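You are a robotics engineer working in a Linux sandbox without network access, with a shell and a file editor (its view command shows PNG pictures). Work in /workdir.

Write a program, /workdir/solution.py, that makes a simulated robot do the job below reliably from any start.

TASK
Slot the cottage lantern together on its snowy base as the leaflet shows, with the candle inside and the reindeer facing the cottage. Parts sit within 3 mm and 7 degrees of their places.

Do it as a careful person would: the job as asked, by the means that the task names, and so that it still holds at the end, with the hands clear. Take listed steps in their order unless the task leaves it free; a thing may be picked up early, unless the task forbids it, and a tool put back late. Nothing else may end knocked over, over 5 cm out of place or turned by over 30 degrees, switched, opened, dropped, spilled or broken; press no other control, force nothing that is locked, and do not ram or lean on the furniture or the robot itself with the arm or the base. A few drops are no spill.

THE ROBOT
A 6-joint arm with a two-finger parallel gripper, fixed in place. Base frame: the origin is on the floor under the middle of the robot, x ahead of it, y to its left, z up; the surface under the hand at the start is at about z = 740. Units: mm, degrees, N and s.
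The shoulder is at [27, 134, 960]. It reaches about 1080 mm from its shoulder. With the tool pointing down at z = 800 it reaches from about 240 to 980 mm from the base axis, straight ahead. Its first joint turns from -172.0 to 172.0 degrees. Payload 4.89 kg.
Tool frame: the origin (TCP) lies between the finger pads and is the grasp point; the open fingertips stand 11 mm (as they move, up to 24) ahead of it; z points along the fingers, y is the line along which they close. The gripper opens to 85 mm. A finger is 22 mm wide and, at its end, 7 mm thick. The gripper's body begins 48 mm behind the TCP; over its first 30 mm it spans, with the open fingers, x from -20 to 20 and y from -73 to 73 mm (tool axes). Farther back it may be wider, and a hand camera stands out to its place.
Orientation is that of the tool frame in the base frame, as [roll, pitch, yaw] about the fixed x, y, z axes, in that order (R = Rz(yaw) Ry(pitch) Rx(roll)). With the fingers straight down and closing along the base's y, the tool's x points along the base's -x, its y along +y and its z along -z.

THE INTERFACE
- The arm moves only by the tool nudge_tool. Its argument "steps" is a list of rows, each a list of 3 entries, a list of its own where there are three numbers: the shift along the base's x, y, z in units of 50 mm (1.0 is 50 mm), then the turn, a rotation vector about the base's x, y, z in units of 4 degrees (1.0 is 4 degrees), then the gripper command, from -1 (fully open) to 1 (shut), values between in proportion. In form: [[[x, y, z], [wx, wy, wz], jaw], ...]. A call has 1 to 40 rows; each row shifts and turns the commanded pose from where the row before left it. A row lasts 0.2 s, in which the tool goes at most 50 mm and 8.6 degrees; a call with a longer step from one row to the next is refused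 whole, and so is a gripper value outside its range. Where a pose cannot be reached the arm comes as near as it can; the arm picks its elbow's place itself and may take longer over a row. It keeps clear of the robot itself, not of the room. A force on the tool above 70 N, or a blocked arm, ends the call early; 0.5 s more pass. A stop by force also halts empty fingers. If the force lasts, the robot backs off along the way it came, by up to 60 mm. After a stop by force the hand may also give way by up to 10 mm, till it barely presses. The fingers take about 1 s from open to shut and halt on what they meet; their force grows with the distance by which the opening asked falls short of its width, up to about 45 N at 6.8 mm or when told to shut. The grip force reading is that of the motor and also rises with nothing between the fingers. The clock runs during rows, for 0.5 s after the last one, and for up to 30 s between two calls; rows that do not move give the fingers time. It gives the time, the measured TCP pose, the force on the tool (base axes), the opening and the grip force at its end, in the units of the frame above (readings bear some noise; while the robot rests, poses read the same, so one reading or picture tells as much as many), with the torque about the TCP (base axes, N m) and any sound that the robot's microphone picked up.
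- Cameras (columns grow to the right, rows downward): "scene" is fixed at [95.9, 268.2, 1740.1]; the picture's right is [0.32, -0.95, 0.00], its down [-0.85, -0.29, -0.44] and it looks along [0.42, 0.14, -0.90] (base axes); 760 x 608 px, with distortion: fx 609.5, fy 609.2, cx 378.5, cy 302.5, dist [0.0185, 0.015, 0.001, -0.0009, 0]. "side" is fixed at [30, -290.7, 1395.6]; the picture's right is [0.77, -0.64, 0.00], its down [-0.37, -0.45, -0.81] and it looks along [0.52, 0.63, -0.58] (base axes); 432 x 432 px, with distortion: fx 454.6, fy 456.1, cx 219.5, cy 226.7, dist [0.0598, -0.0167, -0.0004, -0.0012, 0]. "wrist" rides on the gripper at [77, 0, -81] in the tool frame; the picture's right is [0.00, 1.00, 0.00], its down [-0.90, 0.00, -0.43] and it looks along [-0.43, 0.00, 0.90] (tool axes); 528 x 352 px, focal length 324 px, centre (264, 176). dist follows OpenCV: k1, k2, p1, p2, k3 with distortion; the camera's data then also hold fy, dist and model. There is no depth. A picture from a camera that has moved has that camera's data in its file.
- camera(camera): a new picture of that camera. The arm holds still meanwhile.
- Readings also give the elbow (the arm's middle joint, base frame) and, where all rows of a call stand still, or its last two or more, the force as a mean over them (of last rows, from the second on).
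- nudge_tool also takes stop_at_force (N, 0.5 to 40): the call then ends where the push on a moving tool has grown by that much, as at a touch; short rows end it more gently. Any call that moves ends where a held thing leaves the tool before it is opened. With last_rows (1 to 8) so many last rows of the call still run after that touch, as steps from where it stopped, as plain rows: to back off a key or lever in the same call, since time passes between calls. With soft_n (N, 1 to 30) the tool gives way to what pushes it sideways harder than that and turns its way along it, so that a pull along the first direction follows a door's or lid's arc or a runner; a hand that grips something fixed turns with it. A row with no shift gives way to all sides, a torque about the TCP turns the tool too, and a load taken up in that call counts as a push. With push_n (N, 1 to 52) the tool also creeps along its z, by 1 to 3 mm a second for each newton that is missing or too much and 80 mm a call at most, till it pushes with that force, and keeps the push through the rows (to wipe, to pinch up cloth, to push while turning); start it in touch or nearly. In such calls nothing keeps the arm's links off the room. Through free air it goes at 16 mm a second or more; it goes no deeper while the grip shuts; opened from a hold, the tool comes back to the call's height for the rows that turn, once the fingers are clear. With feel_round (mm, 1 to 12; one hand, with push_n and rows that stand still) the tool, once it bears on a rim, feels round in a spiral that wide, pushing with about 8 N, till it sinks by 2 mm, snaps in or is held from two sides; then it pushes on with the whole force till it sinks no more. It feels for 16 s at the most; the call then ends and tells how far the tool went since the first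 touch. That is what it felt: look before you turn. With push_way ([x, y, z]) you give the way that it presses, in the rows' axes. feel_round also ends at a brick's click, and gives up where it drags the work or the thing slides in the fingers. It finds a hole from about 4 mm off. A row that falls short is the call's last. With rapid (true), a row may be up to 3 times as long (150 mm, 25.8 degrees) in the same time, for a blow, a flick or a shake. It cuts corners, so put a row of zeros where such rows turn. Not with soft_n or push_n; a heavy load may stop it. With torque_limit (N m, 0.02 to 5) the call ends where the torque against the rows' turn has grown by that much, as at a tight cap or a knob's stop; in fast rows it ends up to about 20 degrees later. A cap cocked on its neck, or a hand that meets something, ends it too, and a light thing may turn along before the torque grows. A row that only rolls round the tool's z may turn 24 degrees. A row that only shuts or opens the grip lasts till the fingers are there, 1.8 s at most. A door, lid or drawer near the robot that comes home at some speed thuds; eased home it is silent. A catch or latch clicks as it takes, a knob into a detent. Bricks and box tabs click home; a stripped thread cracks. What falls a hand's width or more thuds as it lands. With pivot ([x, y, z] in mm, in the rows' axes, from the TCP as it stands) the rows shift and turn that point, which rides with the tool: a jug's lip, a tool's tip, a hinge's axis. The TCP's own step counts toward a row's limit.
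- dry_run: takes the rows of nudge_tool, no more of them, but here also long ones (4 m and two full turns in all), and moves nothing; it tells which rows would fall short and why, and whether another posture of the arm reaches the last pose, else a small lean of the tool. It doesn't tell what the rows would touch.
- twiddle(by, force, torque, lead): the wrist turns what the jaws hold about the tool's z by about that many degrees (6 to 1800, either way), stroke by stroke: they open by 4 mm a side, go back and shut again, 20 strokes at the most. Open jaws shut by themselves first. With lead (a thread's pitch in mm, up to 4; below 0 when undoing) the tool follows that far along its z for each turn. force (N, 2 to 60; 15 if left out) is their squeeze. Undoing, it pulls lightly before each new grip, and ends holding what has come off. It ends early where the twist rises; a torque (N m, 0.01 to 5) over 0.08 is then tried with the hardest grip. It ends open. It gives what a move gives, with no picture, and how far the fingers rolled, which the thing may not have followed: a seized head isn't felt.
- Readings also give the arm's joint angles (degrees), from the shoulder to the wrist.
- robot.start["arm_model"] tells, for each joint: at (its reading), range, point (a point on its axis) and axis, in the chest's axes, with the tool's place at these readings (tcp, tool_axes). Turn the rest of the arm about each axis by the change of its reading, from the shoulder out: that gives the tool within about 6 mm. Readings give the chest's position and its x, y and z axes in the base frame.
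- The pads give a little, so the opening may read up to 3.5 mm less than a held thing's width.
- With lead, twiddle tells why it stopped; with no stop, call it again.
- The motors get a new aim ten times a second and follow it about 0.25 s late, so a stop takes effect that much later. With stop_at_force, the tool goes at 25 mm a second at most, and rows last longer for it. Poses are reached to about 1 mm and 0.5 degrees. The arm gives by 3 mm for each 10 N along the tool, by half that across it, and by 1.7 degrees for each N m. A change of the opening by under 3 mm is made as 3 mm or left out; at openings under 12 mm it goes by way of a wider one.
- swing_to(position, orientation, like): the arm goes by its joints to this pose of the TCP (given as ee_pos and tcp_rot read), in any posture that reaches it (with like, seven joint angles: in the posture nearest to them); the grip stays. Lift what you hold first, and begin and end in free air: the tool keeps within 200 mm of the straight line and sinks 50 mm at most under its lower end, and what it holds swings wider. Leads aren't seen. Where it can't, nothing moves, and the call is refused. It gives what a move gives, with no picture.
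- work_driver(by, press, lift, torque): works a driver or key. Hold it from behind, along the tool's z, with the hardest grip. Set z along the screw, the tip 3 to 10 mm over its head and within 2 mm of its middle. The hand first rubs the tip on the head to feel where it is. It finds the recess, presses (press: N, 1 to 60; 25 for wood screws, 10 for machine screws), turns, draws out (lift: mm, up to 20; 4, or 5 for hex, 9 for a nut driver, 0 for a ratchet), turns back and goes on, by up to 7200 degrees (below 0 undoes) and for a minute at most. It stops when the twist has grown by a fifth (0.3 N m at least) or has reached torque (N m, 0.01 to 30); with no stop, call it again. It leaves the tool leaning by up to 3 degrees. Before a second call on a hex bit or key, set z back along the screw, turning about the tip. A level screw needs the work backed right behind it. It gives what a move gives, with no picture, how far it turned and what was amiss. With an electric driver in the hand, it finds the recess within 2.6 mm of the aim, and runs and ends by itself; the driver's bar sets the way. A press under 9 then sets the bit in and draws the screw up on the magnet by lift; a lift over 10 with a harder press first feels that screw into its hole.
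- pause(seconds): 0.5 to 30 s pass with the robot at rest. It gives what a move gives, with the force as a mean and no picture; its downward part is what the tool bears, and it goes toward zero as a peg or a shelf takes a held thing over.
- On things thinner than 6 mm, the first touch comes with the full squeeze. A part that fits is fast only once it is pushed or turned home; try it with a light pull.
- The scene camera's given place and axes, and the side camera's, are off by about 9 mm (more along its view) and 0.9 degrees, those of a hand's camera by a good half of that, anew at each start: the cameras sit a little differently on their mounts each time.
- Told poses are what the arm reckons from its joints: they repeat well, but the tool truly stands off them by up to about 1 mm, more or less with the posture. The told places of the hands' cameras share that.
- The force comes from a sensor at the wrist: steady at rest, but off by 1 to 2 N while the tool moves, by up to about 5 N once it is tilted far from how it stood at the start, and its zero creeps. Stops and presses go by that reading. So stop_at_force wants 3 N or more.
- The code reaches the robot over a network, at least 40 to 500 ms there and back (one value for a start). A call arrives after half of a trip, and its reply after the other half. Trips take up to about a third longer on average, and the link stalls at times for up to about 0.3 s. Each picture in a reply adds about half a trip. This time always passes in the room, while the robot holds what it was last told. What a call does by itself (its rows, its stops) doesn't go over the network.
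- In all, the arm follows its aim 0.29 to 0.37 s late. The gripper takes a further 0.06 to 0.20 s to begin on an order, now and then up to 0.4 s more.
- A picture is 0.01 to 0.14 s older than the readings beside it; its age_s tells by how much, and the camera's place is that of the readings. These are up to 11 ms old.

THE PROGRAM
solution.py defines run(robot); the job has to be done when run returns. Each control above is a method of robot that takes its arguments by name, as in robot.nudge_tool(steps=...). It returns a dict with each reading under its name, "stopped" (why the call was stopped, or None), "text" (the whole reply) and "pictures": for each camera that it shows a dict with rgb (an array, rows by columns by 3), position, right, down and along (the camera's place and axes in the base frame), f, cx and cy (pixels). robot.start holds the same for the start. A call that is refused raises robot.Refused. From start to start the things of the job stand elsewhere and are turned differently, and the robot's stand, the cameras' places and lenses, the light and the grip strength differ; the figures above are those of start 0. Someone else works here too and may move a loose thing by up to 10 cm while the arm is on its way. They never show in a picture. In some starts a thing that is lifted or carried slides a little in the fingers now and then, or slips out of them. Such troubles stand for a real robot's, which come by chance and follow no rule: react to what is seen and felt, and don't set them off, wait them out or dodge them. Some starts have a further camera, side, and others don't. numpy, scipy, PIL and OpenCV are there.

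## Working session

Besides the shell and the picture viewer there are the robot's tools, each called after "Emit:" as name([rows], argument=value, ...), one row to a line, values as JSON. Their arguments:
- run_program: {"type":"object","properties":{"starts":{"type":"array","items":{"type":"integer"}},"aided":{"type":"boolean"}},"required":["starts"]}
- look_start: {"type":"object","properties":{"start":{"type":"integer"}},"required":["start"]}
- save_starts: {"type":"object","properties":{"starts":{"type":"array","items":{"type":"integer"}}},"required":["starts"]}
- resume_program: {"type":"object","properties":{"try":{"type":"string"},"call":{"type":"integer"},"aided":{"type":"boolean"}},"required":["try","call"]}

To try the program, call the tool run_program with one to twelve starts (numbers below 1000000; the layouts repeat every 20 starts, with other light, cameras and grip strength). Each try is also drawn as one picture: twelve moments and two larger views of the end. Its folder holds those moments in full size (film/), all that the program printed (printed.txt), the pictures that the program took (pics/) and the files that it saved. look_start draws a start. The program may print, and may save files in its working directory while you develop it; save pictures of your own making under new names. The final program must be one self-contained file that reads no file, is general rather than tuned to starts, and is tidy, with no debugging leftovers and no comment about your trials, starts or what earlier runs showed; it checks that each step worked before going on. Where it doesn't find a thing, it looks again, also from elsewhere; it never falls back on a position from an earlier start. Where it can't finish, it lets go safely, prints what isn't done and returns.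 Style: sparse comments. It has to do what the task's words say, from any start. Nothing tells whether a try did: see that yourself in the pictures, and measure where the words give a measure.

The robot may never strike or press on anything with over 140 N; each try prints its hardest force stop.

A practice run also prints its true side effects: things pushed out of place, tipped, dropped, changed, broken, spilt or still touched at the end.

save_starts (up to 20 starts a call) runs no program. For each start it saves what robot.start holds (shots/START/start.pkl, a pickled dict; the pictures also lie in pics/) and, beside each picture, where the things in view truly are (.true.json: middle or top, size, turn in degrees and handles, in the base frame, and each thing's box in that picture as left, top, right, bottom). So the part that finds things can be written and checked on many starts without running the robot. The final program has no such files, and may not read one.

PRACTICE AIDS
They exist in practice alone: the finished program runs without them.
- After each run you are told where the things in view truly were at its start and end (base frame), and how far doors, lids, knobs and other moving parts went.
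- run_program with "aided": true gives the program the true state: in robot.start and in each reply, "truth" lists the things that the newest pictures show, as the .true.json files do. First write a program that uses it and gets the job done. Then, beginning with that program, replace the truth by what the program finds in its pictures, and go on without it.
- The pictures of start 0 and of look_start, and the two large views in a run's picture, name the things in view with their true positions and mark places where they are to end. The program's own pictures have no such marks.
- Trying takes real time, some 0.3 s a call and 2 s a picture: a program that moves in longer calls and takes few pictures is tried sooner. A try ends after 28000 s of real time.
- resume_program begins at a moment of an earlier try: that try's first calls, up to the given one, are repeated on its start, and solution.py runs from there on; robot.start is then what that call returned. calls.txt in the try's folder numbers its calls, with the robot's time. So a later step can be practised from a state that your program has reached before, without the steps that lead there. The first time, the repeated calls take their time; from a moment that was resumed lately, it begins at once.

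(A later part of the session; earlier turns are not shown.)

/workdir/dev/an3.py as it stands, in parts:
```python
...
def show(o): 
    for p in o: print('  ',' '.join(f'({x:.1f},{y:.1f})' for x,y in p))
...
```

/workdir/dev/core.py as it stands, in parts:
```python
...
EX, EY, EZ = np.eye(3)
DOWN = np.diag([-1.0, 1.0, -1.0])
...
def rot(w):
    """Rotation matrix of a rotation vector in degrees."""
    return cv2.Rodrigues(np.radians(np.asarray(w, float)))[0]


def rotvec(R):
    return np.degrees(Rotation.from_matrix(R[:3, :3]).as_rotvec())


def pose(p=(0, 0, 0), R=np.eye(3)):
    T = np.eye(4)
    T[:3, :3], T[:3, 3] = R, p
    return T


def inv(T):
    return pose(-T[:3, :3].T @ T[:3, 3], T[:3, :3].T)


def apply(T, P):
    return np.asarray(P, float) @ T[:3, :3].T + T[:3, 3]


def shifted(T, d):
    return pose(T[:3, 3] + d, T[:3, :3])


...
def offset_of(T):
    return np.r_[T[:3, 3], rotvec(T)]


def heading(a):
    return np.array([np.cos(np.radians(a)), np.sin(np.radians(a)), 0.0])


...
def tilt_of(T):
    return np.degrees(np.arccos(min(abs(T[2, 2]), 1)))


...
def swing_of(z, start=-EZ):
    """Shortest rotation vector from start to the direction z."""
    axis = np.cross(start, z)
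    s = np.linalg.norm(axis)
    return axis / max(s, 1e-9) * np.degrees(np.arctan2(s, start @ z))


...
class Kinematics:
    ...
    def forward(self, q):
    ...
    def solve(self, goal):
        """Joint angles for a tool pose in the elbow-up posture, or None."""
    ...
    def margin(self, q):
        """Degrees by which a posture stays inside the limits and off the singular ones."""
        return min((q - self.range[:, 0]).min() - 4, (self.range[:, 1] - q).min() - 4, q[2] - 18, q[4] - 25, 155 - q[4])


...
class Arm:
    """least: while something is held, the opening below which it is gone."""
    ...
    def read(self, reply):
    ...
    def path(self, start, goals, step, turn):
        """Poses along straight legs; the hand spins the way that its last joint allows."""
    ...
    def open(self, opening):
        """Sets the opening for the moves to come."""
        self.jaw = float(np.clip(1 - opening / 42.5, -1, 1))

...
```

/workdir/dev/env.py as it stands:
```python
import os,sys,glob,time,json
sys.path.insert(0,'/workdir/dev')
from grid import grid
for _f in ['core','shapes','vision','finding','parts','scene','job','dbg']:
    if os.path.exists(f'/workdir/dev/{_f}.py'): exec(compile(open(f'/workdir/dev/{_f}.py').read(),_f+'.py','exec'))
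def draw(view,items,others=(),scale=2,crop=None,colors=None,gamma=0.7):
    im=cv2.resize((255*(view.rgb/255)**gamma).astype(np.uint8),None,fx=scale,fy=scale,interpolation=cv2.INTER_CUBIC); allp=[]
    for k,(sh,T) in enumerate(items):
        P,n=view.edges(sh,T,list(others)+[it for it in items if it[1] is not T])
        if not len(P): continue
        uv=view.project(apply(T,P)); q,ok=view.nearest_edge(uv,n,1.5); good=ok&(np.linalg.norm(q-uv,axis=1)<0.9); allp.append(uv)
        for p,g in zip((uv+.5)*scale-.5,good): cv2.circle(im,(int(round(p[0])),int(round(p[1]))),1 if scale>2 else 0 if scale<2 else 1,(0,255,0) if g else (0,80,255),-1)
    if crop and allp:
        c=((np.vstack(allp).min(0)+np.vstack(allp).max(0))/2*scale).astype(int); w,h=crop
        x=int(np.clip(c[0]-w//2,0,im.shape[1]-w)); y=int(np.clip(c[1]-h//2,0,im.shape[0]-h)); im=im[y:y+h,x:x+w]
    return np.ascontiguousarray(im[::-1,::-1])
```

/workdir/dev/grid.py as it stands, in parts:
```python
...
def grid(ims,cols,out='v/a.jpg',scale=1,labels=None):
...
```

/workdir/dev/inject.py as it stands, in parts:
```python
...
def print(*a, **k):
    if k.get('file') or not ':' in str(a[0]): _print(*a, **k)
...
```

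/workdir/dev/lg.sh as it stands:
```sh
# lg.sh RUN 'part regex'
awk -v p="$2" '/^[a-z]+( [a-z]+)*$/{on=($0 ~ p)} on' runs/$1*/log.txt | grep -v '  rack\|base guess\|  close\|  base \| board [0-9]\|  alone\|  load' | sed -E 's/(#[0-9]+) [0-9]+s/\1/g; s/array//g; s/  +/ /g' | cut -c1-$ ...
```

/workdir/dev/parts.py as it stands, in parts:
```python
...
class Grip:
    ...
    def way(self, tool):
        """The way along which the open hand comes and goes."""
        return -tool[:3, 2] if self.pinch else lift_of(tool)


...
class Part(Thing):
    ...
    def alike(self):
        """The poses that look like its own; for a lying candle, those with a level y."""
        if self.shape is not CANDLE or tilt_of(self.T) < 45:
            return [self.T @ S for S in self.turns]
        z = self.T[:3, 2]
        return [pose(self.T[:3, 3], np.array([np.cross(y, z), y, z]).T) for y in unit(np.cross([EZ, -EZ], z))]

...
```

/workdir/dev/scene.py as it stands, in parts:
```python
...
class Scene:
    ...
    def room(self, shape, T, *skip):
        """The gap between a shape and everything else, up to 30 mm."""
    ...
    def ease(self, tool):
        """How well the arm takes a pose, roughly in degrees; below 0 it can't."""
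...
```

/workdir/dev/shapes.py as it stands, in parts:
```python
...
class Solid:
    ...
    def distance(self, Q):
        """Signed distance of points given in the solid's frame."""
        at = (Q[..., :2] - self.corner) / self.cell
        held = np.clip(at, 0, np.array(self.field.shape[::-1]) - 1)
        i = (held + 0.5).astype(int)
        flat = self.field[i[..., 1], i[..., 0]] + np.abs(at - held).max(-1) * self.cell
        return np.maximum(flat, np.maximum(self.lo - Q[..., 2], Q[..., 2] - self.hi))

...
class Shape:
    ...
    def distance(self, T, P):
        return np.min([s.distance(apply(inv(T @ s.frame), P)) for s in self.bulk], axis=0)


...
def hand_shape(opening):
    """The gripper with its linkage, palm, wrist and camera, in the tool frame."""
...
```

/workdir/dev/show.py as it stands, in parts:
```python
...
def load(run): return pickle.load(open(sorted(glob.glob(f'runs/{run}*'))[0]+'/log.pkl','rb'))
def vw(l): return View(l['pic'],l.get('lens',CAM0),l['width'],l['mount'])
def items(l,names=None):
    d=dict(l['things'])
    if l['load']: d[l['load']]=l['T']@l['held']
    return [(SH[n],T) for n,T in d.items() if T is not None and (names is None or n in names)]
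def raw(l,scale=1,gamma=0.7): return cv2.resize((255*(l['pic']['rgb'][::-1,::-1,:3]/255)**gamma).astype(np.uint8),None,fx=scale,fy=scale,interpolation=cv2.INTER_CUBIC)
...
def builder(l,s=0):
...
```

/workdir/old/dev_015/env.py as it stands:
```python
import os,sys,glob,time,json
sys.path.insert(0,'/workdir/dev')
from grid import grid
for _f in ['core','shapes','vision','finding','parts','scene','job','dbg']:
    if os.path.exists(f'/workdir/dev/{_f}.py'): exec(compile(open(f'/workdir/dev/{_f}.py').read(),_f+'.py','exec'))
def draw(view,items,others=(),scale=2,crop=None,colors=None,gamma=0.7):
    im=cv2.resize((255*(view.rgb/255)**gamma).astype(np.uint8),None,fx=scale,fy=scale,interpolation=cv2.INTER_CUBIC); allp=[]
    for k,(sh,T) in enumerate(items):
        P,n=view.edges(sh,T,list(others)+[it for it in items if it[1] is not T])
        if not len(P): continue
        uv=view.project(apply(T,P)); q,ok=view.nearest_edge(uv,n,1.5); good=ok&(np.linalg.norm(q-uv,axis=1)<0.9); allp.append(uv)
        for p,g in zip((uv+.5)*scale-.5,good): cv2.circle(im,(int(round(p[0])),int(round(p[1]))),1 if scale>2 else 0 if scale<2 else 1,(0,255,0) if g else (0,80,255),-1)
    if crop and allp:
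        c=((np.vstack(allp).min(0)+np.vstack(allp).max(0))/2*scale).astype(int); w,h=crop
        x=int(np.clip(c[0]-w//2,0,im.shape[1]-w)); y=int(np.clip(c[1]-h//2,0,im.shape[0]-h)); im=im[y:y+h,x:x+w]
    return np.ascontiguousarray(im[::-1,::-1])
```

```bash
cd /workdir; ls runs/016_start4; tail -n 8 runs/016_start4/calls.txt | cut -c1-250; bash dev/lg.sh 016_start11 'left fence' | head -14;  bash dev/lg.sh 016_start13 'chimney|tabbed|left fence' 200 | grep -v 'spot.* 0\.[0-5][0-9]/[0-9]*$' | head -60; python3 - <<'E'
exec(open('/workdir/dev/show.py').read())
for run,k in (('016_start4','dormer'),('016_start13','chimney')):
    last=None
    for i,l in enumerate(load(run)):
        for t in l['truth'] or []:
            if k in t['name'] and (t['centre'],t.get('yaw'),t['tilt'])!=last: last=(t['centre'],t.get('yaw'),t['tilt']); print(run,i,l['tag'],l['load'],last)
print(t)
E
```

```text
calls.txt
film
film.png
log.pkl
log.txt
pics
printed.txt
solution.py
751 2138.6 s nudge_tool
752 2140.4 s nudge_tool
753 2141.7 s nudge_tool
754 2143.1 s nudge_tool
755 2144.7 s nudge_tool
756 2146.2 s nudge_tool
757 2147.6 s nudge_tool
758 2149.1 s nudge_tool
left fence
#135 sight 0.9 278 [ 0.2 -1.5 0. -0.3 -0. -0.2]
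 near [ 0. -0.3 0.2 -0.2 -0. 0. ] tilt 15 grip 47 False [ 0. 2.5 30.3]
 grip 46.9 force [-0.5 -0.5 1.2] err [-0.4 0.1 -0.7 0. -0.1 0. ]
INJECT left fence 32 36
TROUBLE left fence it slipped out of the fingers
#137 #138 #139 spot [477. 288. 748.] left fence 0.81/535
 found left fence [463.4 273.5 779.1 11. 89.3 -10. ] 90 ('err', ([ 0.3, 0.3, -0.8]), 90)
 sight 0.88 264 [ 0.3 0.3 -0.1 1.4 -0. -1. ]
 near [ 0.8 0.8 -0.2 0. -0.1 0.1] tilt 50 grip 40.3 True [ 7.6 23.2 9.2]
 pinch False [-1.3 -0.5 2.1] [ 0.7 1.1 -1.1] [ 0.5 1.8 -1.6]
 grip 40.0 force [-1.2 -0.7 1.8] err [ 0.4 0.6 2.1 -0. 0.1 -0.1]
 rest 16 True False
 rest 20 True False
chimney roof
#101 sight 0.94 319 [ 0.1 2.4 0.6 0. 0.3 -4. ]
 near [ 0.1 -0.4 -0.5 -0.1 -0.4 0.1] tilt 20 grip 18 False [-19.2 0. 33.6]
 grip 17.9 force [-0.8 -0.3 0.6] err [-0.1 0.5 -0.3 0.4 0.2 0.3]
 tabs [[-0.19, -32.11, 0.17], [-0.51, 32.0, 0.33]]
 miss 0.5 163 [-0.62, -0.47, -0.68] 0
 miss 0.57 164 [-0.54, -0.2, -0.56] 0.7126661856125397
 seat 0 [-1.6 -0.3 8.4 0.4 0.1 -0.2] F [-0.9 -1.6 -0.2] True
 tabs [[-0.33, -32.21, 0.09], [-0.21, 31.77, 0.56]]
 miss 0.56 169 [-0.13, 0.03, -0.13] 0
 seat 0.4 [-0.8 0.2 7.8 -0.1 0.3 0.1] F [-0.3 -0.5 -1.5] True
 tabs [[-0.32, -32.12, 0.12], [-0.54, 31.94, 0.35]]
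 miss 0.56 174 [-0.27, 0.31, -0.07] 0
 miss 0.48 174 [-0.2, 0.34, 0.06] -0.47564041589908057
 miss 0.51 168 [-0.0, -0.03, -0.26] -0.9854393031301643
 seat -0.4 [-2.4 -0.5 8.4 -0.6 0.5 0.3] F [-1.9 -0.8 1.2] True
 tabs [[-0.45, -32.09, 0.03], [-0.68, 31.91, 0.28]]
 miss 0.54 169 [-0.25, 0.07, -0.15] 0
 seat 0 [-0.8 -0.2 7.9 0.4 0.1 0.2] F [-0.8 -0.8 -1.2] True
 tabs [[-0.45, -32.1, 0.05], [-0.72, 31.89, 0.25]]
 miss 0.57 173 [0.21, -0.03, -0.26] 0
 seat 0.8 [-0.7 0.4 8.1 0.1 -0.1 0. ] F [-0.9 -0.1 -0.7] True
 tabs [[-0.44, -32.03, 0.08], [-0.58, 31.8, 0.38]]
 miss 0.53 175 [0.15, -0.21, -0.25] 0
 seat -0.8 [-1.8 -0.9 8.6 -0. 0. -0.1] F [-1.7 -1.1 2.2] True
TROUBLE chimney roof it didn't go in
 rest 60 False (([540.4, 381. , 759.5, 0. , 0. , 0. ]), 20)
 down [ 0.1 0.2 -0.8 -0. -0.2 -0.1] [-0.3 -0.2 0.1] True
#129 sight 0.95 344 [ 1.1 0.7 -0.2 0.1 -0.1 0. ]
 near [-0.4 -0.3 0.4 -0.3 -0.3 -0. ] tilt 20 grip 18 False [-19.2 0. 33.6]
 grip 17.9 force [-0.2 -0.9 -0.1] err [-0.3 0.5 -0.4 -0. -0.2 -0.2]
 tabs [[-0.31, -31.93, 0.18], [-0.64, 31.88, 0.36]]
 miss 0.49 171 [0.33, -0.44, -0.39] 0
 miss 0.56 169 [0.39, -0.07, -0.33] 0.6594090952360445
 seat 0 [ 0.2 0.5 -0.2 0.6 -0.3 -0. ] F [-8.2 -1.5 7.6] False
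 sight 0.91 304 [-0.2 -0.8 -0.2 0. 0.9 -0.1]

tabbed fir half
#135 sight 0.97 273 [-0.1 -0.3 0.1 -0.2 0. -0.1]
 near [ 0.1 0.4 -0.3 0.1 -0. 0. ] tilt 0 grip 4 False [ 0. 0. 42.4]
 grip 3.9 force [-0.9 -0.1 0.6] err [-0.3 0.1 0.1 -0.1 0.1 0.1]
INJECT tabbed fir half 20 27
TROUBLE tabbed fir half it slipped out of the fingers
TROUBLE tabbed fir half it wasn't found
TROUBLE tabbed fir half it wasn't found
TROUBLE tabbed fir half it wasn't found
FAILED tabbed fir half

left fence
#260 sight 0.91 286 [ 0.1 -0.3 0. -0.3 -0.1 -0.3]
 near [-0.3 0.2 -0.2 -0.3 0.2 0.2] tilt 15 grip 47 False [ 0. 2.5 30.3]
 grip 46.8 force [-0.2 -0.2 0.6] err [-0.3 -0.2 -0.6 -0.4 0. 0. ]
INJECT left fence 6 32
TROUBLE left fence it slipped out of the fingers
 spot [608.2 15.3 747.8] left fence 0.87/688
 found left fence [ 572.6 30.6 755.2 -118.4 -7.6 4. ] 61 ('err', ([ 0.7, 0.6, -0.2]), 118)
 sight 0.83 278 [-0. 0. 0.3 -0.1 -0.1 0.1]
TROUBLE left fence no grip reaches it
 sight 0.81 270 [ 0.4 0.5 -0.1 0.6 -0.1 0. ]
TROUBLE left fence no grip reaches it
016_start4 0 survey None ([396.0, 730.0, 766.0], -91.0, 0)
016_start4 44 check_on left wall ([397.0, 730.0, 766.0], -91.0, 0)
016_start4 96 search None ([309.0, 405.0, 762.0], -15.0, 13)
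016_start4 101 check_on dormer roof ([354.0, 440.0, 906.0], -30.0, 40)
016_start4 102 line_up dormer roof ([380.0, 424.0, 843.0], -30.0, 40)
016_start4 103 line_up dormer roof ([380.0, 424.0, 843.0], -30.0, 41)
016_start4 104 line_up dormer roof ([380.0, 425.0, 844.0], -30.0, 40)
016_start4 105 line_up dormer roof ([380.0, 425.0, 844.0], -29.0, 40)
016_start4 106 sight None ([383.0, 424.0, 832.0], -30.0, 40)
016_start4 119 set_down chimney roof ([378.0, 424.0, 834.0], -24.0, 41)
016_start4 120 set_down chimney roof ([378.0, 424.0, 834.0], -25.0, 41)
016_start4 123 set_down chimney roof ([378.0, 424.0, 834.0], -24.0, 42)
016_start4 130 sight None ([377.0, 424.0, 834.0], -24.0, 42)
016_start13 0 survey None ([537.0, 410.0, 772.0], 119.0, 0)
016_start13 62 set_down left wall ([538.0, 410.0, 772.0], 119.0, 0)
016_start13 82 set_down right wall ([536.0, 410.0, 772.0], 115.0, 0)
016_start13 87 set_down right wall ([535.0, 410.0, 772.0], 115.0, 0)
016_start13 103 check_on chimney roof ([536.0, 107.0, 914.0], -171.0, 40)
016_start13 104 line_up chimney roof ([566.0, 112.0, 848.0], -171.0, 40)
016_start13 106 check_on chimney roof ([541.0, 108.0, 878.0], -171.0, 40)
016_start13 107 line_up chimney roof ([566.0, 112.0, 848.0], -171.0, 40)
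016_start13 108 check_on chimney roof ([542.0, 108.0, 879.0], -171.0, 41)
016_start13 109 line_up chimney roof ([566.0, 112.0, 848.0], -171.0, 41)
016_start13 112 check_on chimney roof ([541.0, 108.0, 879.0], -171.0, 41)
016_start13 113 line_up chimney roof ([566.0, 112.0, 848.0], -171.0, 40)
016_start13 114 check_on chimney roof ([542.0, 109.0, 878.0], -172.0, 40)
016_start13 115 line_up chimney roof ([566.0, 111.0, 848.0], -171.0, 40)
016_start13 116 check_on chimney roof ([541.0, 109.0, 879.0], -171.0, 40)
016_start13 117 line_up chimney roof ([566.0, 113.0, 848.0], -171.0, 40)
016_start13 118 check_on chimney roof ([542.0, 109.0, 878.0], -171.0, 40)
016_start13 119 set_down chimney roof ([541.0, 108.0, 913.0], -171.0, 40)
016_start13 120 set_down chimney roof ([540.0, 382.0, 808.0], 0.0, 1)
016_start13 121 survey None ([540.0, 381.0, 772.0], 0.0, 0)
016_start13 131 check_on chimney roof ([536.0, 107.0, 914.0], -171.0, 41)
016_start13 132 line_up chimney roof ([566.0, 112.0, 848.0], -171.0, 40)
016_start13 134 sight None ([569.0, 113.0, 837.0], -171.0, 40)
016_start13 137 search None ([569.0, 112.0, 837.0], -171.0, 40)
016_start13 252 set_down reindeer ([565.0, 109.0, 838.0], -166.0, 43)
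{'name': 'garden board', 'centre': [594.0, -111.0, 747.0], 'size': [270.0, 220.0, 15.0], 'yaw': -91.0, 'tilt': 0, 'foot_top_z': [740.0, 755.0]}
```

```bash
cd /workdir; bash dev/lg.sh 016_start4 'chimney' | head -32; bash dev/lg.sh 016_start11 'left fence' | sed -n 15,26p; python3 - <<'E'
exec(open('/workdir/dev/show.py').read())
A=load('016_start4'); B=load('016_start13')
print([(i,A[i]['tag'],offset_of(A[i]['T'])[:3].round()) for i in range(105,120)])
grid([raw(A[i]) for i in (106,107,112,116,118,119)]+[cv2.resize(draw(vw(B[i]),items(B[i])),None,fx=.5,fy=.5,interpolation=cv2.INTER_AREA) for i in (105,107,133)],3,labels=[str(i) for i in (106,107,112,116,118,119,105,107,133)])
E
```

```text
chimney roof
#107 sight 0.96 306 [-1.1 0.6 -0.2 -0.1 0.1 0.3]
 near [ 0.1 -0. 0.2 0.1 -0.3 0.1] tilt 10 grip 18 False [-14.2 0. 30.2]
 grip 18.1 force [ 0.6 1.3 -0.2] err [-0.3 0.1 0.5 0.1 0.2 -0. ]
INJECT chimney roof 7 68
TROUBLE chimney roof it slipped out of the fingers
#109 #110 #111 spot [417. 585. 748.6] chimney roof 0.83/966
 found chimney roof [ 403.1 571.4 759.3 0.5 -0.2 -176.2] 0 ('err', ([-1. , -0.6, 0.8]), 0)
#112 sight 0.93 341 [-0.1 -0.4 -0.4 -0.3 0.6 -0.1]
 near [-0.2 0.2 0.6 0.3 -1.4 0.2] tilt 19 grip 18 False [-19.2 0. 33.6]
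 grip 18.1 force [0.6 1.3 0.5] err [-0.2 0.3 -0.6 -0.2 0.1 0.1]
TROUBLE chimney roof it slipped out of the fingers
#114 #115 #116 spot [441. 501. 748.6] chimney roof 0.89/804
 found chimney roof [440.4 504.4 760. -0.3 0.9 136. ] 1 ('err', ([-0.6, 0.6, 0.5]), 1)
#117 sight 0.91 329 [-0. -0.1 -0.4 -0.2 0.6 0.1]
 near [-0.2 -0.2 0.4 0.1 -0.5 -0.1] tilt 25 grip 80 True [ 0. 9. 13.2]
 pinch False [0.3 0.4 0.4] [-1.3 -1. -2.4] [-0.7 -0.8 -2.3]
 grip 79.1 force [0.6 0.3 0.7] err [ 0.6 0.2 2.7 0.1 -0.2 0.1]
 rest 60 False False
 rest 8 True False
 rest 60 False False
 down [-0. -0.2 0.4 -0. 0.2 -0.2] [0.5 1.3 0.5] True
#121 sight 0.89 329 [ 0.1 0.1 0.4 -0.2 0.5 -0.3]
 near [ 0.1 -0.2 0.8 0.2 -0.2 -0.1] tilt 25 grip 80 True [ 0. 9. 13.2]
 pinch False [0.6 0.7 0.2] [-0.9 -1.3 -2. ] [-0.7 -0.8 -2.3]
 grip 79.1 force [0.7 0.7 0.8] err [ 1.6 0.1 2.6 0.3 0.1 -0. ]
 rest 60 False (([435. , 616.8, 760.5, 0. , 0. , 60. ]), 26)
 down [ 0.8 -0.3 0.3 -0.2 0.1 0. ] [-0.7 1.8 0.6] True
#125 sight 0.89 304 [ 0.2 -0.6 0.2 -0. -0.1 0.2]
 near [-0.1 -0. -0.2 0.1 -0.1 0. ] tilt 20 grip 18 False [-19.2 0. 33.6]
 grip 18.1 force [0.2 2.6 0.3] err [-0.4 -0.4 -0.3 0.3 0.2 -0.1]
 tabs [[-0.35, -31.34, 0.02], [0.0, 32.58, 0.37]]
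 rest 120 False (([445.8, 554.7, 757.9, 90. , 0. , 0. ]), 40)
TROUBLE left fence it slipped out of the fingers
#143 #144 #145 spot [492. 468. 748.] left fence 0.00/0
 spot [564. 300. 748.] left fence 0.61/255
 spot [452.2 359.1 748. ] left fence 0.54/50
 spot [452.2 359.1 793. ] left fence 0.76/42
 spot [452.2 359.1 833. ] left fence 0.33/463
#154 #155 #156 spot [501. 468. 748.] left fence 0.00/0
#157 #158 #159 spot [585. 354. 748.] left fence 0.40/528
#160 #161 #162 spot [570. 159. 748.] left fence 0.00/0
#163 #164 #165 spot [441. 540. 748.] left fence 0.31/458
#166 #167 #168 spot [591. 18. 748.] left fence 0.00/0
[(105, 'line_up', array([368., 432., 863.])), (106, 'sight', array([368., 408., 958.])), (107, 'sight', array([358., 538., 884.])), (108, 'pick', array([407., 598., 824.])), (109, 'search', array([357., 612., 934.])), (110, 'search', array([305., 509., 910.])), (111, 'search', array([405., 530., 943.])), (112, 'sight', array([390., 554., 900.])), (113, 'pick', array([422., 572., 825.])), (114, 'search', array([371., 592., 933.])), (115, 'search', array([315., 491., 909.])), (116, 'search', array([417., 509., 942.])), (117, 'sight', array([419., 508., 900.])), (118, 'pick', array([447., 512., 813.])), (119, 'set_down', array([433., 498., 900.]))]
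```

View /workdir/v/a.jpg

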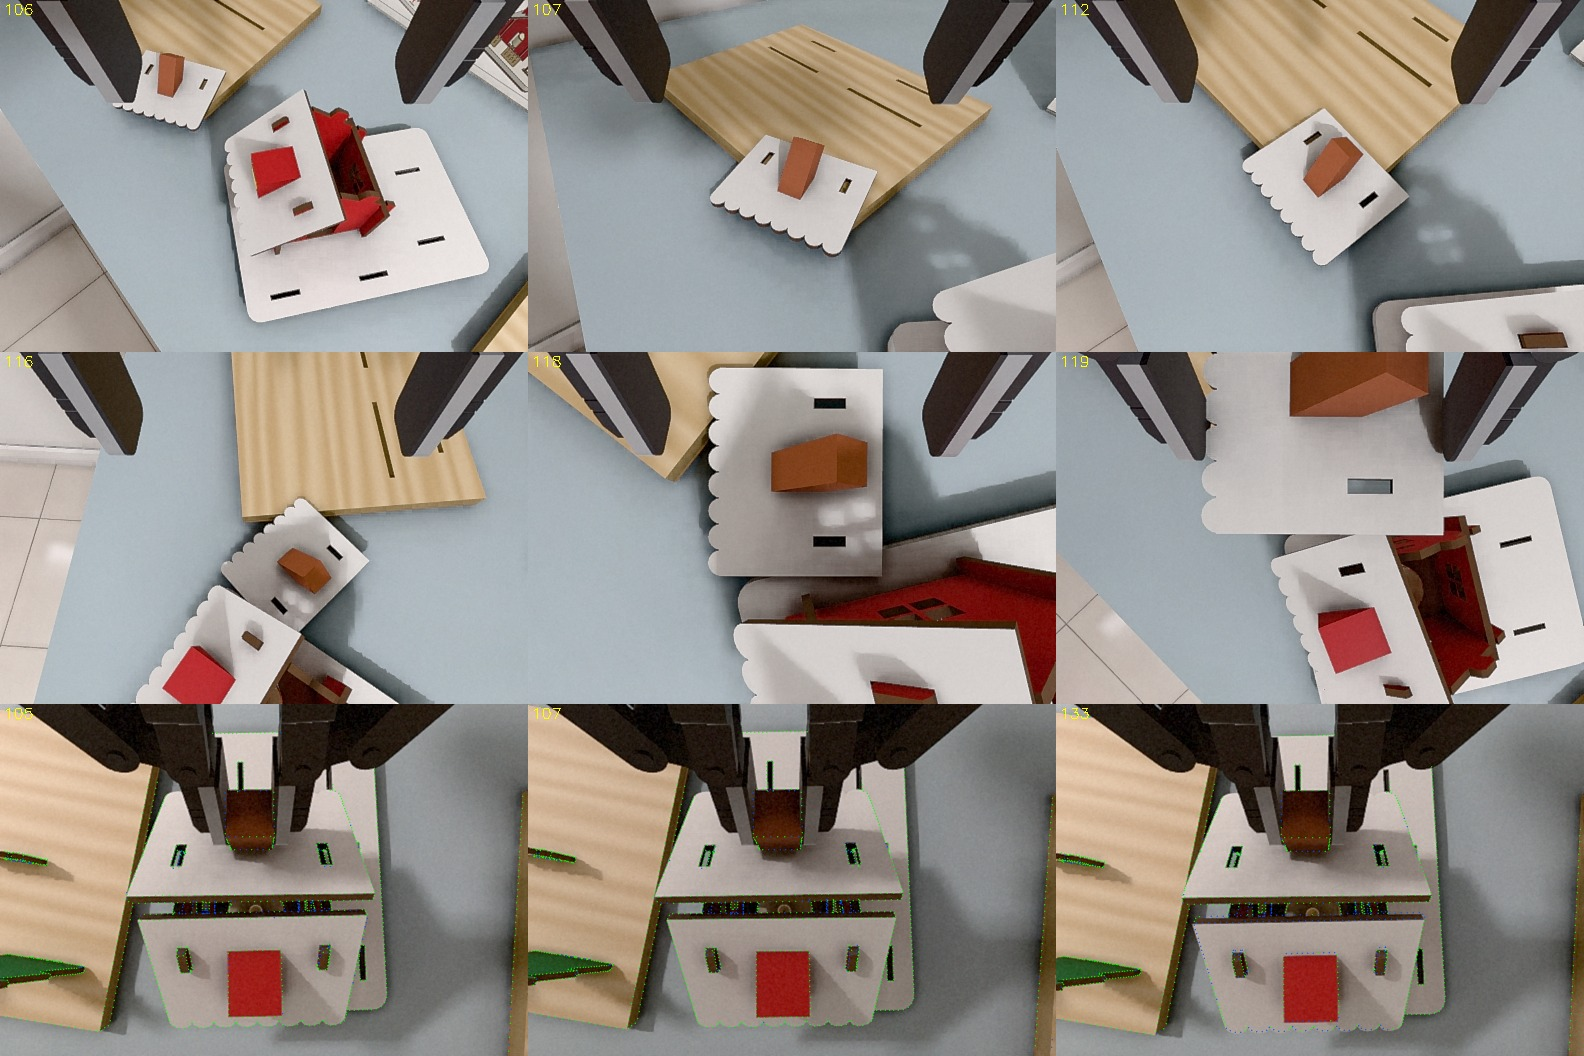

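```bash
cd /workdir; cat dev/core.py > solution.py; cat >> solution.py <<'E'
import pickle
def run(robot):
    arm=Arm(robot); rng=np.random.default_rng(0); out=[]
    while len(out)<260:
        a=rng.uniform(-40,80); r=rng.uniform(200,480); z=rng.uniform(770,1000); tilt=rng.uniform(0,50); h=heading(rng.uniform(0,360))
        R=rot(swing_of(np.sin(np.radians(tilt))*h-np.cos(np.radians(tilt))*EZ))@rot(EZ*rng.uniform(-180,180))@DOWN
        T=pose(r*heading(a)+z*EZ,R); q=arm.kin.solve(T)
        if q is None or arm.kin.margin(q)<0 or q[2]<120: continue
        poses=arm.path(arm.T,[pose(600*heading(a)+1000*EZ,R),shifted(T,EZ*(1000-z)),T],100,30)
        rows=[[((b-c)[:3,3]/50).tolist(),(rotvec(b@inv(c))/4).tolist(),-1] for c,b in zip(poses,poses[1:])]
        try: r=robot.dry_run(steps=rows)
        except robot.Refused as e: print('refused',e); out.append(None); continue
        out.append((T,q,len(rows),r['text']))
    pickle.dump(out,open('dry.pkl','wb'))
    print(out[0][3]); print(r.keys())
E
```

```text
(no output)
```

Emit:
run_program(starts=[4], aided=true)

```text
start 4: the program ran to its end; ended at 144 s after 260 calls; force stops 0; side effects: none; picture: runs/017_start4/film.png
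truly, at the start (base frame, mm): snowy base middle [435.0, 373.0, 748.0], turned -30.0 degrees; battery candle middle [363.0, 55.0, 766.0], turned 172.0 degrees; door gable middle [574.0, 641.0, 796.0], turned -82.0 degrees; window gable middle [556.0, 770.0, 796.0], turned -82.0 degrees; side wall middle [504.0, 763.0, 772.0], turned -82.0 degrees; side wall middle [522.0, 634.0, 772.0], turned -82.0 degrees; dormer roof middle [396.0, 730.0, 766.0], turned -91.0 degrees; chimney roof middle [395.0, 591.0, 772.0], turned -150.0 degrees; tabbed fir half middle [595.0, 181.0, 787.0], turned -91.0 degrees; pointed fir half middle [594.0, 93.0, 789.0], turned -91.0 degrees; reindeer middle [592.0, 8.0, 783.0], turned -91.0 degrees; picket fence middle [525.0, 145.0, 764.0], turned -91.0 degrees; picket fence middle [523.0, 45.0, 764.0], turned -91.0 degrees; garden board middle [524.0, 95.0, 747.0], turned -91.0 degrees; cottage lantern leaflet middle [765.0, 341.0, 873.0], turned -91.0 degrees
truly, at the end (base frame, mm): snowy base middle [435.0, 373.0, 748.0], turned -30.0 degrees; battery candle middle [363.0, 55.0, 766.0], turned 172.0 degrees; door gable middle [574.0, 641.0, 796.0], turned -82.0 degrees; window gable middle [556.0, 770.0, 796.0], turned -82.0 degrees; side wall middle [504.0, 763.0, 772.0], turned -82.0 degrees; side wall middle [522.0, 634.0, 772.0], turned -82.0 degrees; dormer roof middle [396.0, 730.0, 766.0], turned -91.0 degrees; chimney roof middle [395.0, 591.0, 772.0], turned -150.0 degrees; tabbed fir half middle [595.0, 181.0, 787.0], turned -91.0 degrees; pointed fir half middle [594.0, 93.0, 789.0], turned -91.0 degrees; reindeer middle [592.0, 8.0, 783.0], turned -91.0 degrees; picket fence middle [525.0, 145.0, 764.0], turned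 -91.0 degrees; picket fence middle [523.0, 45.0, 764.0], turned -91.0 degrees; garden board middle [524.0, 95.0, 747.0], turned -91.0 degrees; cottage lantern leaflet middle [765.0, 341.0, 873.0], turned -91.0 degrees
every row is in reach
dict_keys(['stopped', 'text', 'every row is in reach', 'truth', 'pictures'])
```

```bash
cd /workdir; cat > /tmp/d.py <<'E'
exec(open('/workdir/dev/show.py').read())
D=[d for d in pickle.load(open('runs/017_start4/dry.pkl','rb')) if d]
import collections,re
print(collections.Counter(re.sub(r'[-0-9.]+','N',d[3])[:170] for d in D).most_common(6))
k=Kinematics(pickle.load(open('shots/4/start.pkl','rb')))
X=[]
for T,q,n,t in D:
    J=k.forward(q)[1]; X.append([t.startswith('every'),q[1],q[2],q[3],q[4],np.hypot(*T[:2,3]),T[2,3],np.hypot(*J[3,:2]),np.hypot(*J[4,:2]),np.hypot(*J[5,:2]),np.hypot(*apply(T,[100,0,-90])[:2])])
X=np.array(X); print(len(X),X[:,0].sum())
for lo in range(120,162,4):
    m=(X[:,2]>=lo)&(X[:,2]<lo+4); print(lo,m.sum(),int((1-X[m,0]).sum()))
bad=X[X[:,0]==0]; print(np.round(bad[np.argsort(bad[:,2])][:25]).astype(int))
E
python3 /tmp/d.py
```

```text
[('every row is in reach', 190), ("would fall short: row N, N (row N: the arm would meet the robot's body; short by N mm and N degrees; no clear posture reaches the last pose from here; it does with the to", 14), ("would fall short: row N, N, N, N (row N: the arm would meet the robot's body; short by N mm and N degrees; no clear posture reaches the last pose from here; it does with ", 9), ("would fall short: row N, N, N (row N: the arm would meet the robot's body; short by N mm and N degrees; no clear posture reaches the last pose from here; it does with the", 9), ("would fall short: row N, N (row N: the arm would meet the robot's body; short by N mm and N degrees; another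 posture of the arm reaches the last pose)", 8), ("would fall short: row N, N, N (row N: the arm would meet the robot's body; short by N mm and N degrees; another posture of the arm reaches the last pose)", 6)]
260 190.0
120 18 1
124 15 0
128 21 2
132 20 2
136 34 4
140 44 8
144 31 10
148 28 11
152 24 13
156 25 19
160 0 0
[[  0  13 123 103  82 411 834 396 435 468 529]
 [  0 -22 130 101 110 322 996 254 266 343 406]
 [  0 -15 131  95  76 329 944 283 295 360 271]
 [  0 -26 133 107  93 344 984 236 254 346 436]
 [  0 -19 136 102 129 303 979 250 260 324 410]
 [  0 -32 137  67  79 224 969 211 246 271 174]
 [  0 -39 140  93  85 269 968 169 197 279 374]
 [  0 -30 140 124 105 359 995 205 222 330 343]
 [  0 -68 140  60  88 203 984  65 192 208 147]
 [  0 -21 140 121 106 336 933 233 248 338 417]
 [  0 -38 141 103  90 291 967 175 201 291 357]
 [  0  -1 141 110 103 243 830 275 283 315 352]
 [  0 -32 142 118  89 336 962 192 210 316 416]
 [  0 -68 142  78  84 202 996  42 111 184  99]
 [  0 -21 142 117  95 323 905 234 252 337 403]
 [  0 -50 143  87  85 213 963 114 141 221 239]
 [  0 -49 143  94  87 236 969 118 143 232 266]
 [  0 -23 145 114  79 322 897 220 241 328 424]
 [  0  -4 145  92  94 201 844 225 289 277 317]
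 [  0 -63 146  73  84 234 950  69 194 228 168]
 [  0 -24 146 109 104 237 889 199 211 275 259]
 [  0 -53 146  45  88 214 959  54 179 183 285]
 [  0   6 146 158  89 400 804 269 281 386 413]
 [  0 -31 146 126  82 345 941 181 201 313 294]
 [  0 -39 147 106  61 373 957 164 224 329 432]]
```

```bash
cd /workdir; cat >> /tmp/d.py <<'E'
print()
F=[]
for T,q,n,t in D:
    rs=[]
    for S in (T,shifted(T,EZ*(1000-T[2,3]))):
        qq=k.solve(S); J=k.forward(q if qq is None else qq)[1]
        P=np.vstack([J[3:],apply(S,[[0,0,-242],[0,0,0],[100,0,-90]])]); rs.append(np.hypot(P[:,0],P[:,1]).min())
    F.append([t.startswith('every'),*rs,'body' in t])
F=np.array(F)
for lo in range(60,420,30):
    m=(F[:,1]>=lo)&(F[:,1]<lo+30); print(lo,m.sum(),int((1-F[m,0]).sum()),int(F[m,3].sum()))
print([d[3] for d,f in zip(D,F) if not f[0] and f[1]>300])
E
python3 /tmp/d.py | tail -14
```

```text
60 9 7 7
90 18 13 12
120 12 7 6
150 26 8 6
180 30 18 18
210 25 5 4
240 27 5 5
270 39 1 1
300 27 0 0
330 22 0 0
360 12 0 0
390 6 1 0
['would fall short: row 10 (row 10: joint 6 at its end (1 is at the shoulder); short by 3.0 mm and 2.0 degrees; another posture of the arm reaches the last pose)']
```

```bash
cd /workdir; cat > /tmp/n.py <<'E'
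exec(open('/workdir/dev/show.py').read())
L=load('016_start4'); l=L[142]; j=builder(l,4); p=j.P['pointed fir half']; sc=j.scene
for g in p.spares:
    if g.pinch and g.cost>=5:
        for T in p.alike()[:1]:
            tool=T@g.G
            if tool[2,2]<-0.3: print(g.width,round(tilt_of(tool)),round(g.cost,1),[round(sc.room(hand_shape(o),shifted(tool,h*g.way(tool)),p),1) for o,h in ((g.width,0),(g.opening,0),(g.opening,30))],round(sc.ease(tool)),round(p.shape.distance(inv(g.G),hand_shape(g.width+2).points).min(),1))
print(apply(p.T,p.shape.points)[:,2].min()-sc.table)
B=load('016_start13'); i=[k for k,x in enumerate(B) if x['tag']=='sight' and k>262][0]
grid([raw(L[141],1.5),raw(B[i],1.5)],2)
E
python3 /tmp/n.py | awk 'NR%2==1' | head -30; grep -h '  final' runs/014*/log.txt runs/013*/log.txt runs/012*/log.txt | sed 's/.*final //' | awk '{n=$1; if($2!~/^[0-9]/) n=n" "$2; for(i=2;i<=NF;i++) if($i~/^[01]\.[0-9]+$/){a[n]=a[n]" "$i; break}} END{for(k in a) print k":"a[k]}'
```

```text
46 40 8.8 [np.float64(-51.0), np.float64(-51.0), np.float64(-58.9)] 6 1.0
46 40 5.0 [np.float64(-51.0), np.float64(-51.0), np.float64(-59.0)] 5 1.6
46 30 7.5 [np.float64(-51.0), np.float64(-51.0), np.float64(-49.4)] 17 1.0
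46 25 6.9 [np.float64(-3.2), np.float64(-4.1), np.float64(14.3)] 30 1.0
34 40 10.8 [np.float64(-60.9), np.float64(-60.9), np.float64(-69.7)] -2 1.0
34 40 7.0 [np.float64(-61.0), np.float64(-61.0), np.float64(-68.5)] -3 1.7
34 30 9.6 [np.float64(-61.0), np.float64(-61.0), np.float64(-62.5)] 16 1.0
34 30 5.8 [np.float64(-58.9), np.float64(-58.9), np.float64(-64.1)] 16 1.4
34 0 5.8 [np.float64(-21.4), np.float64(-21.4), np.float64(-8.6)] 25 1.4
34 25 8.9 [np.float64(-12.1), np.float64(-13.0), np.float64(5.4)] 28 1.0
34 25 5.1 [np.float64(-11.5), np.float64(-15.0), np.float64(3.8)] 28 2.0
56 40 12.8 [np.float64(-40.6), np.float64(-40.6), np.float64(-50.2)] 14 1.0
56 40 9.0 [np.float64(-41.0), np.float64(-41.0), np.float64(-49.4)] 14 1.0
56 30 11.6 [np.float64(-37.0), np.float64(-37.0), np.float64(-34.6)] 18 1.0
56 30 7.8 [np.float64(-39.0), np.float64(-39.0), np.float64(-36.2)] 18 1.0
56 0 7.8 [np.float64(-6.7), np.float64(-6.7), np.float64(17.1)] 27 1.0
56 25 10.9 [np.float64(-3.5), np.float64(-4.5), np.float64(13.6)] 32 1.0
56 25 7.1 [np.float64(-5.0), np.float64(-6.0), np.float64(10.2)] 32 1.0
-0.22490012991556796
left fence: 0.85 0.82
pointed fir: 0.72 0.75
chimney roof: 0.83 0.85
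reindeer: 0.79 0.76
right wall: 0.74 0.7
dormer roof: 0.88 0.82
door gable: 0.54 0.63
window gable: 0.65 0.45
candle: 0.8 0.93
left wall: 0.75 0.73
right fence: 0.82 0.87
tabbed fir: 0.76 0.61
```

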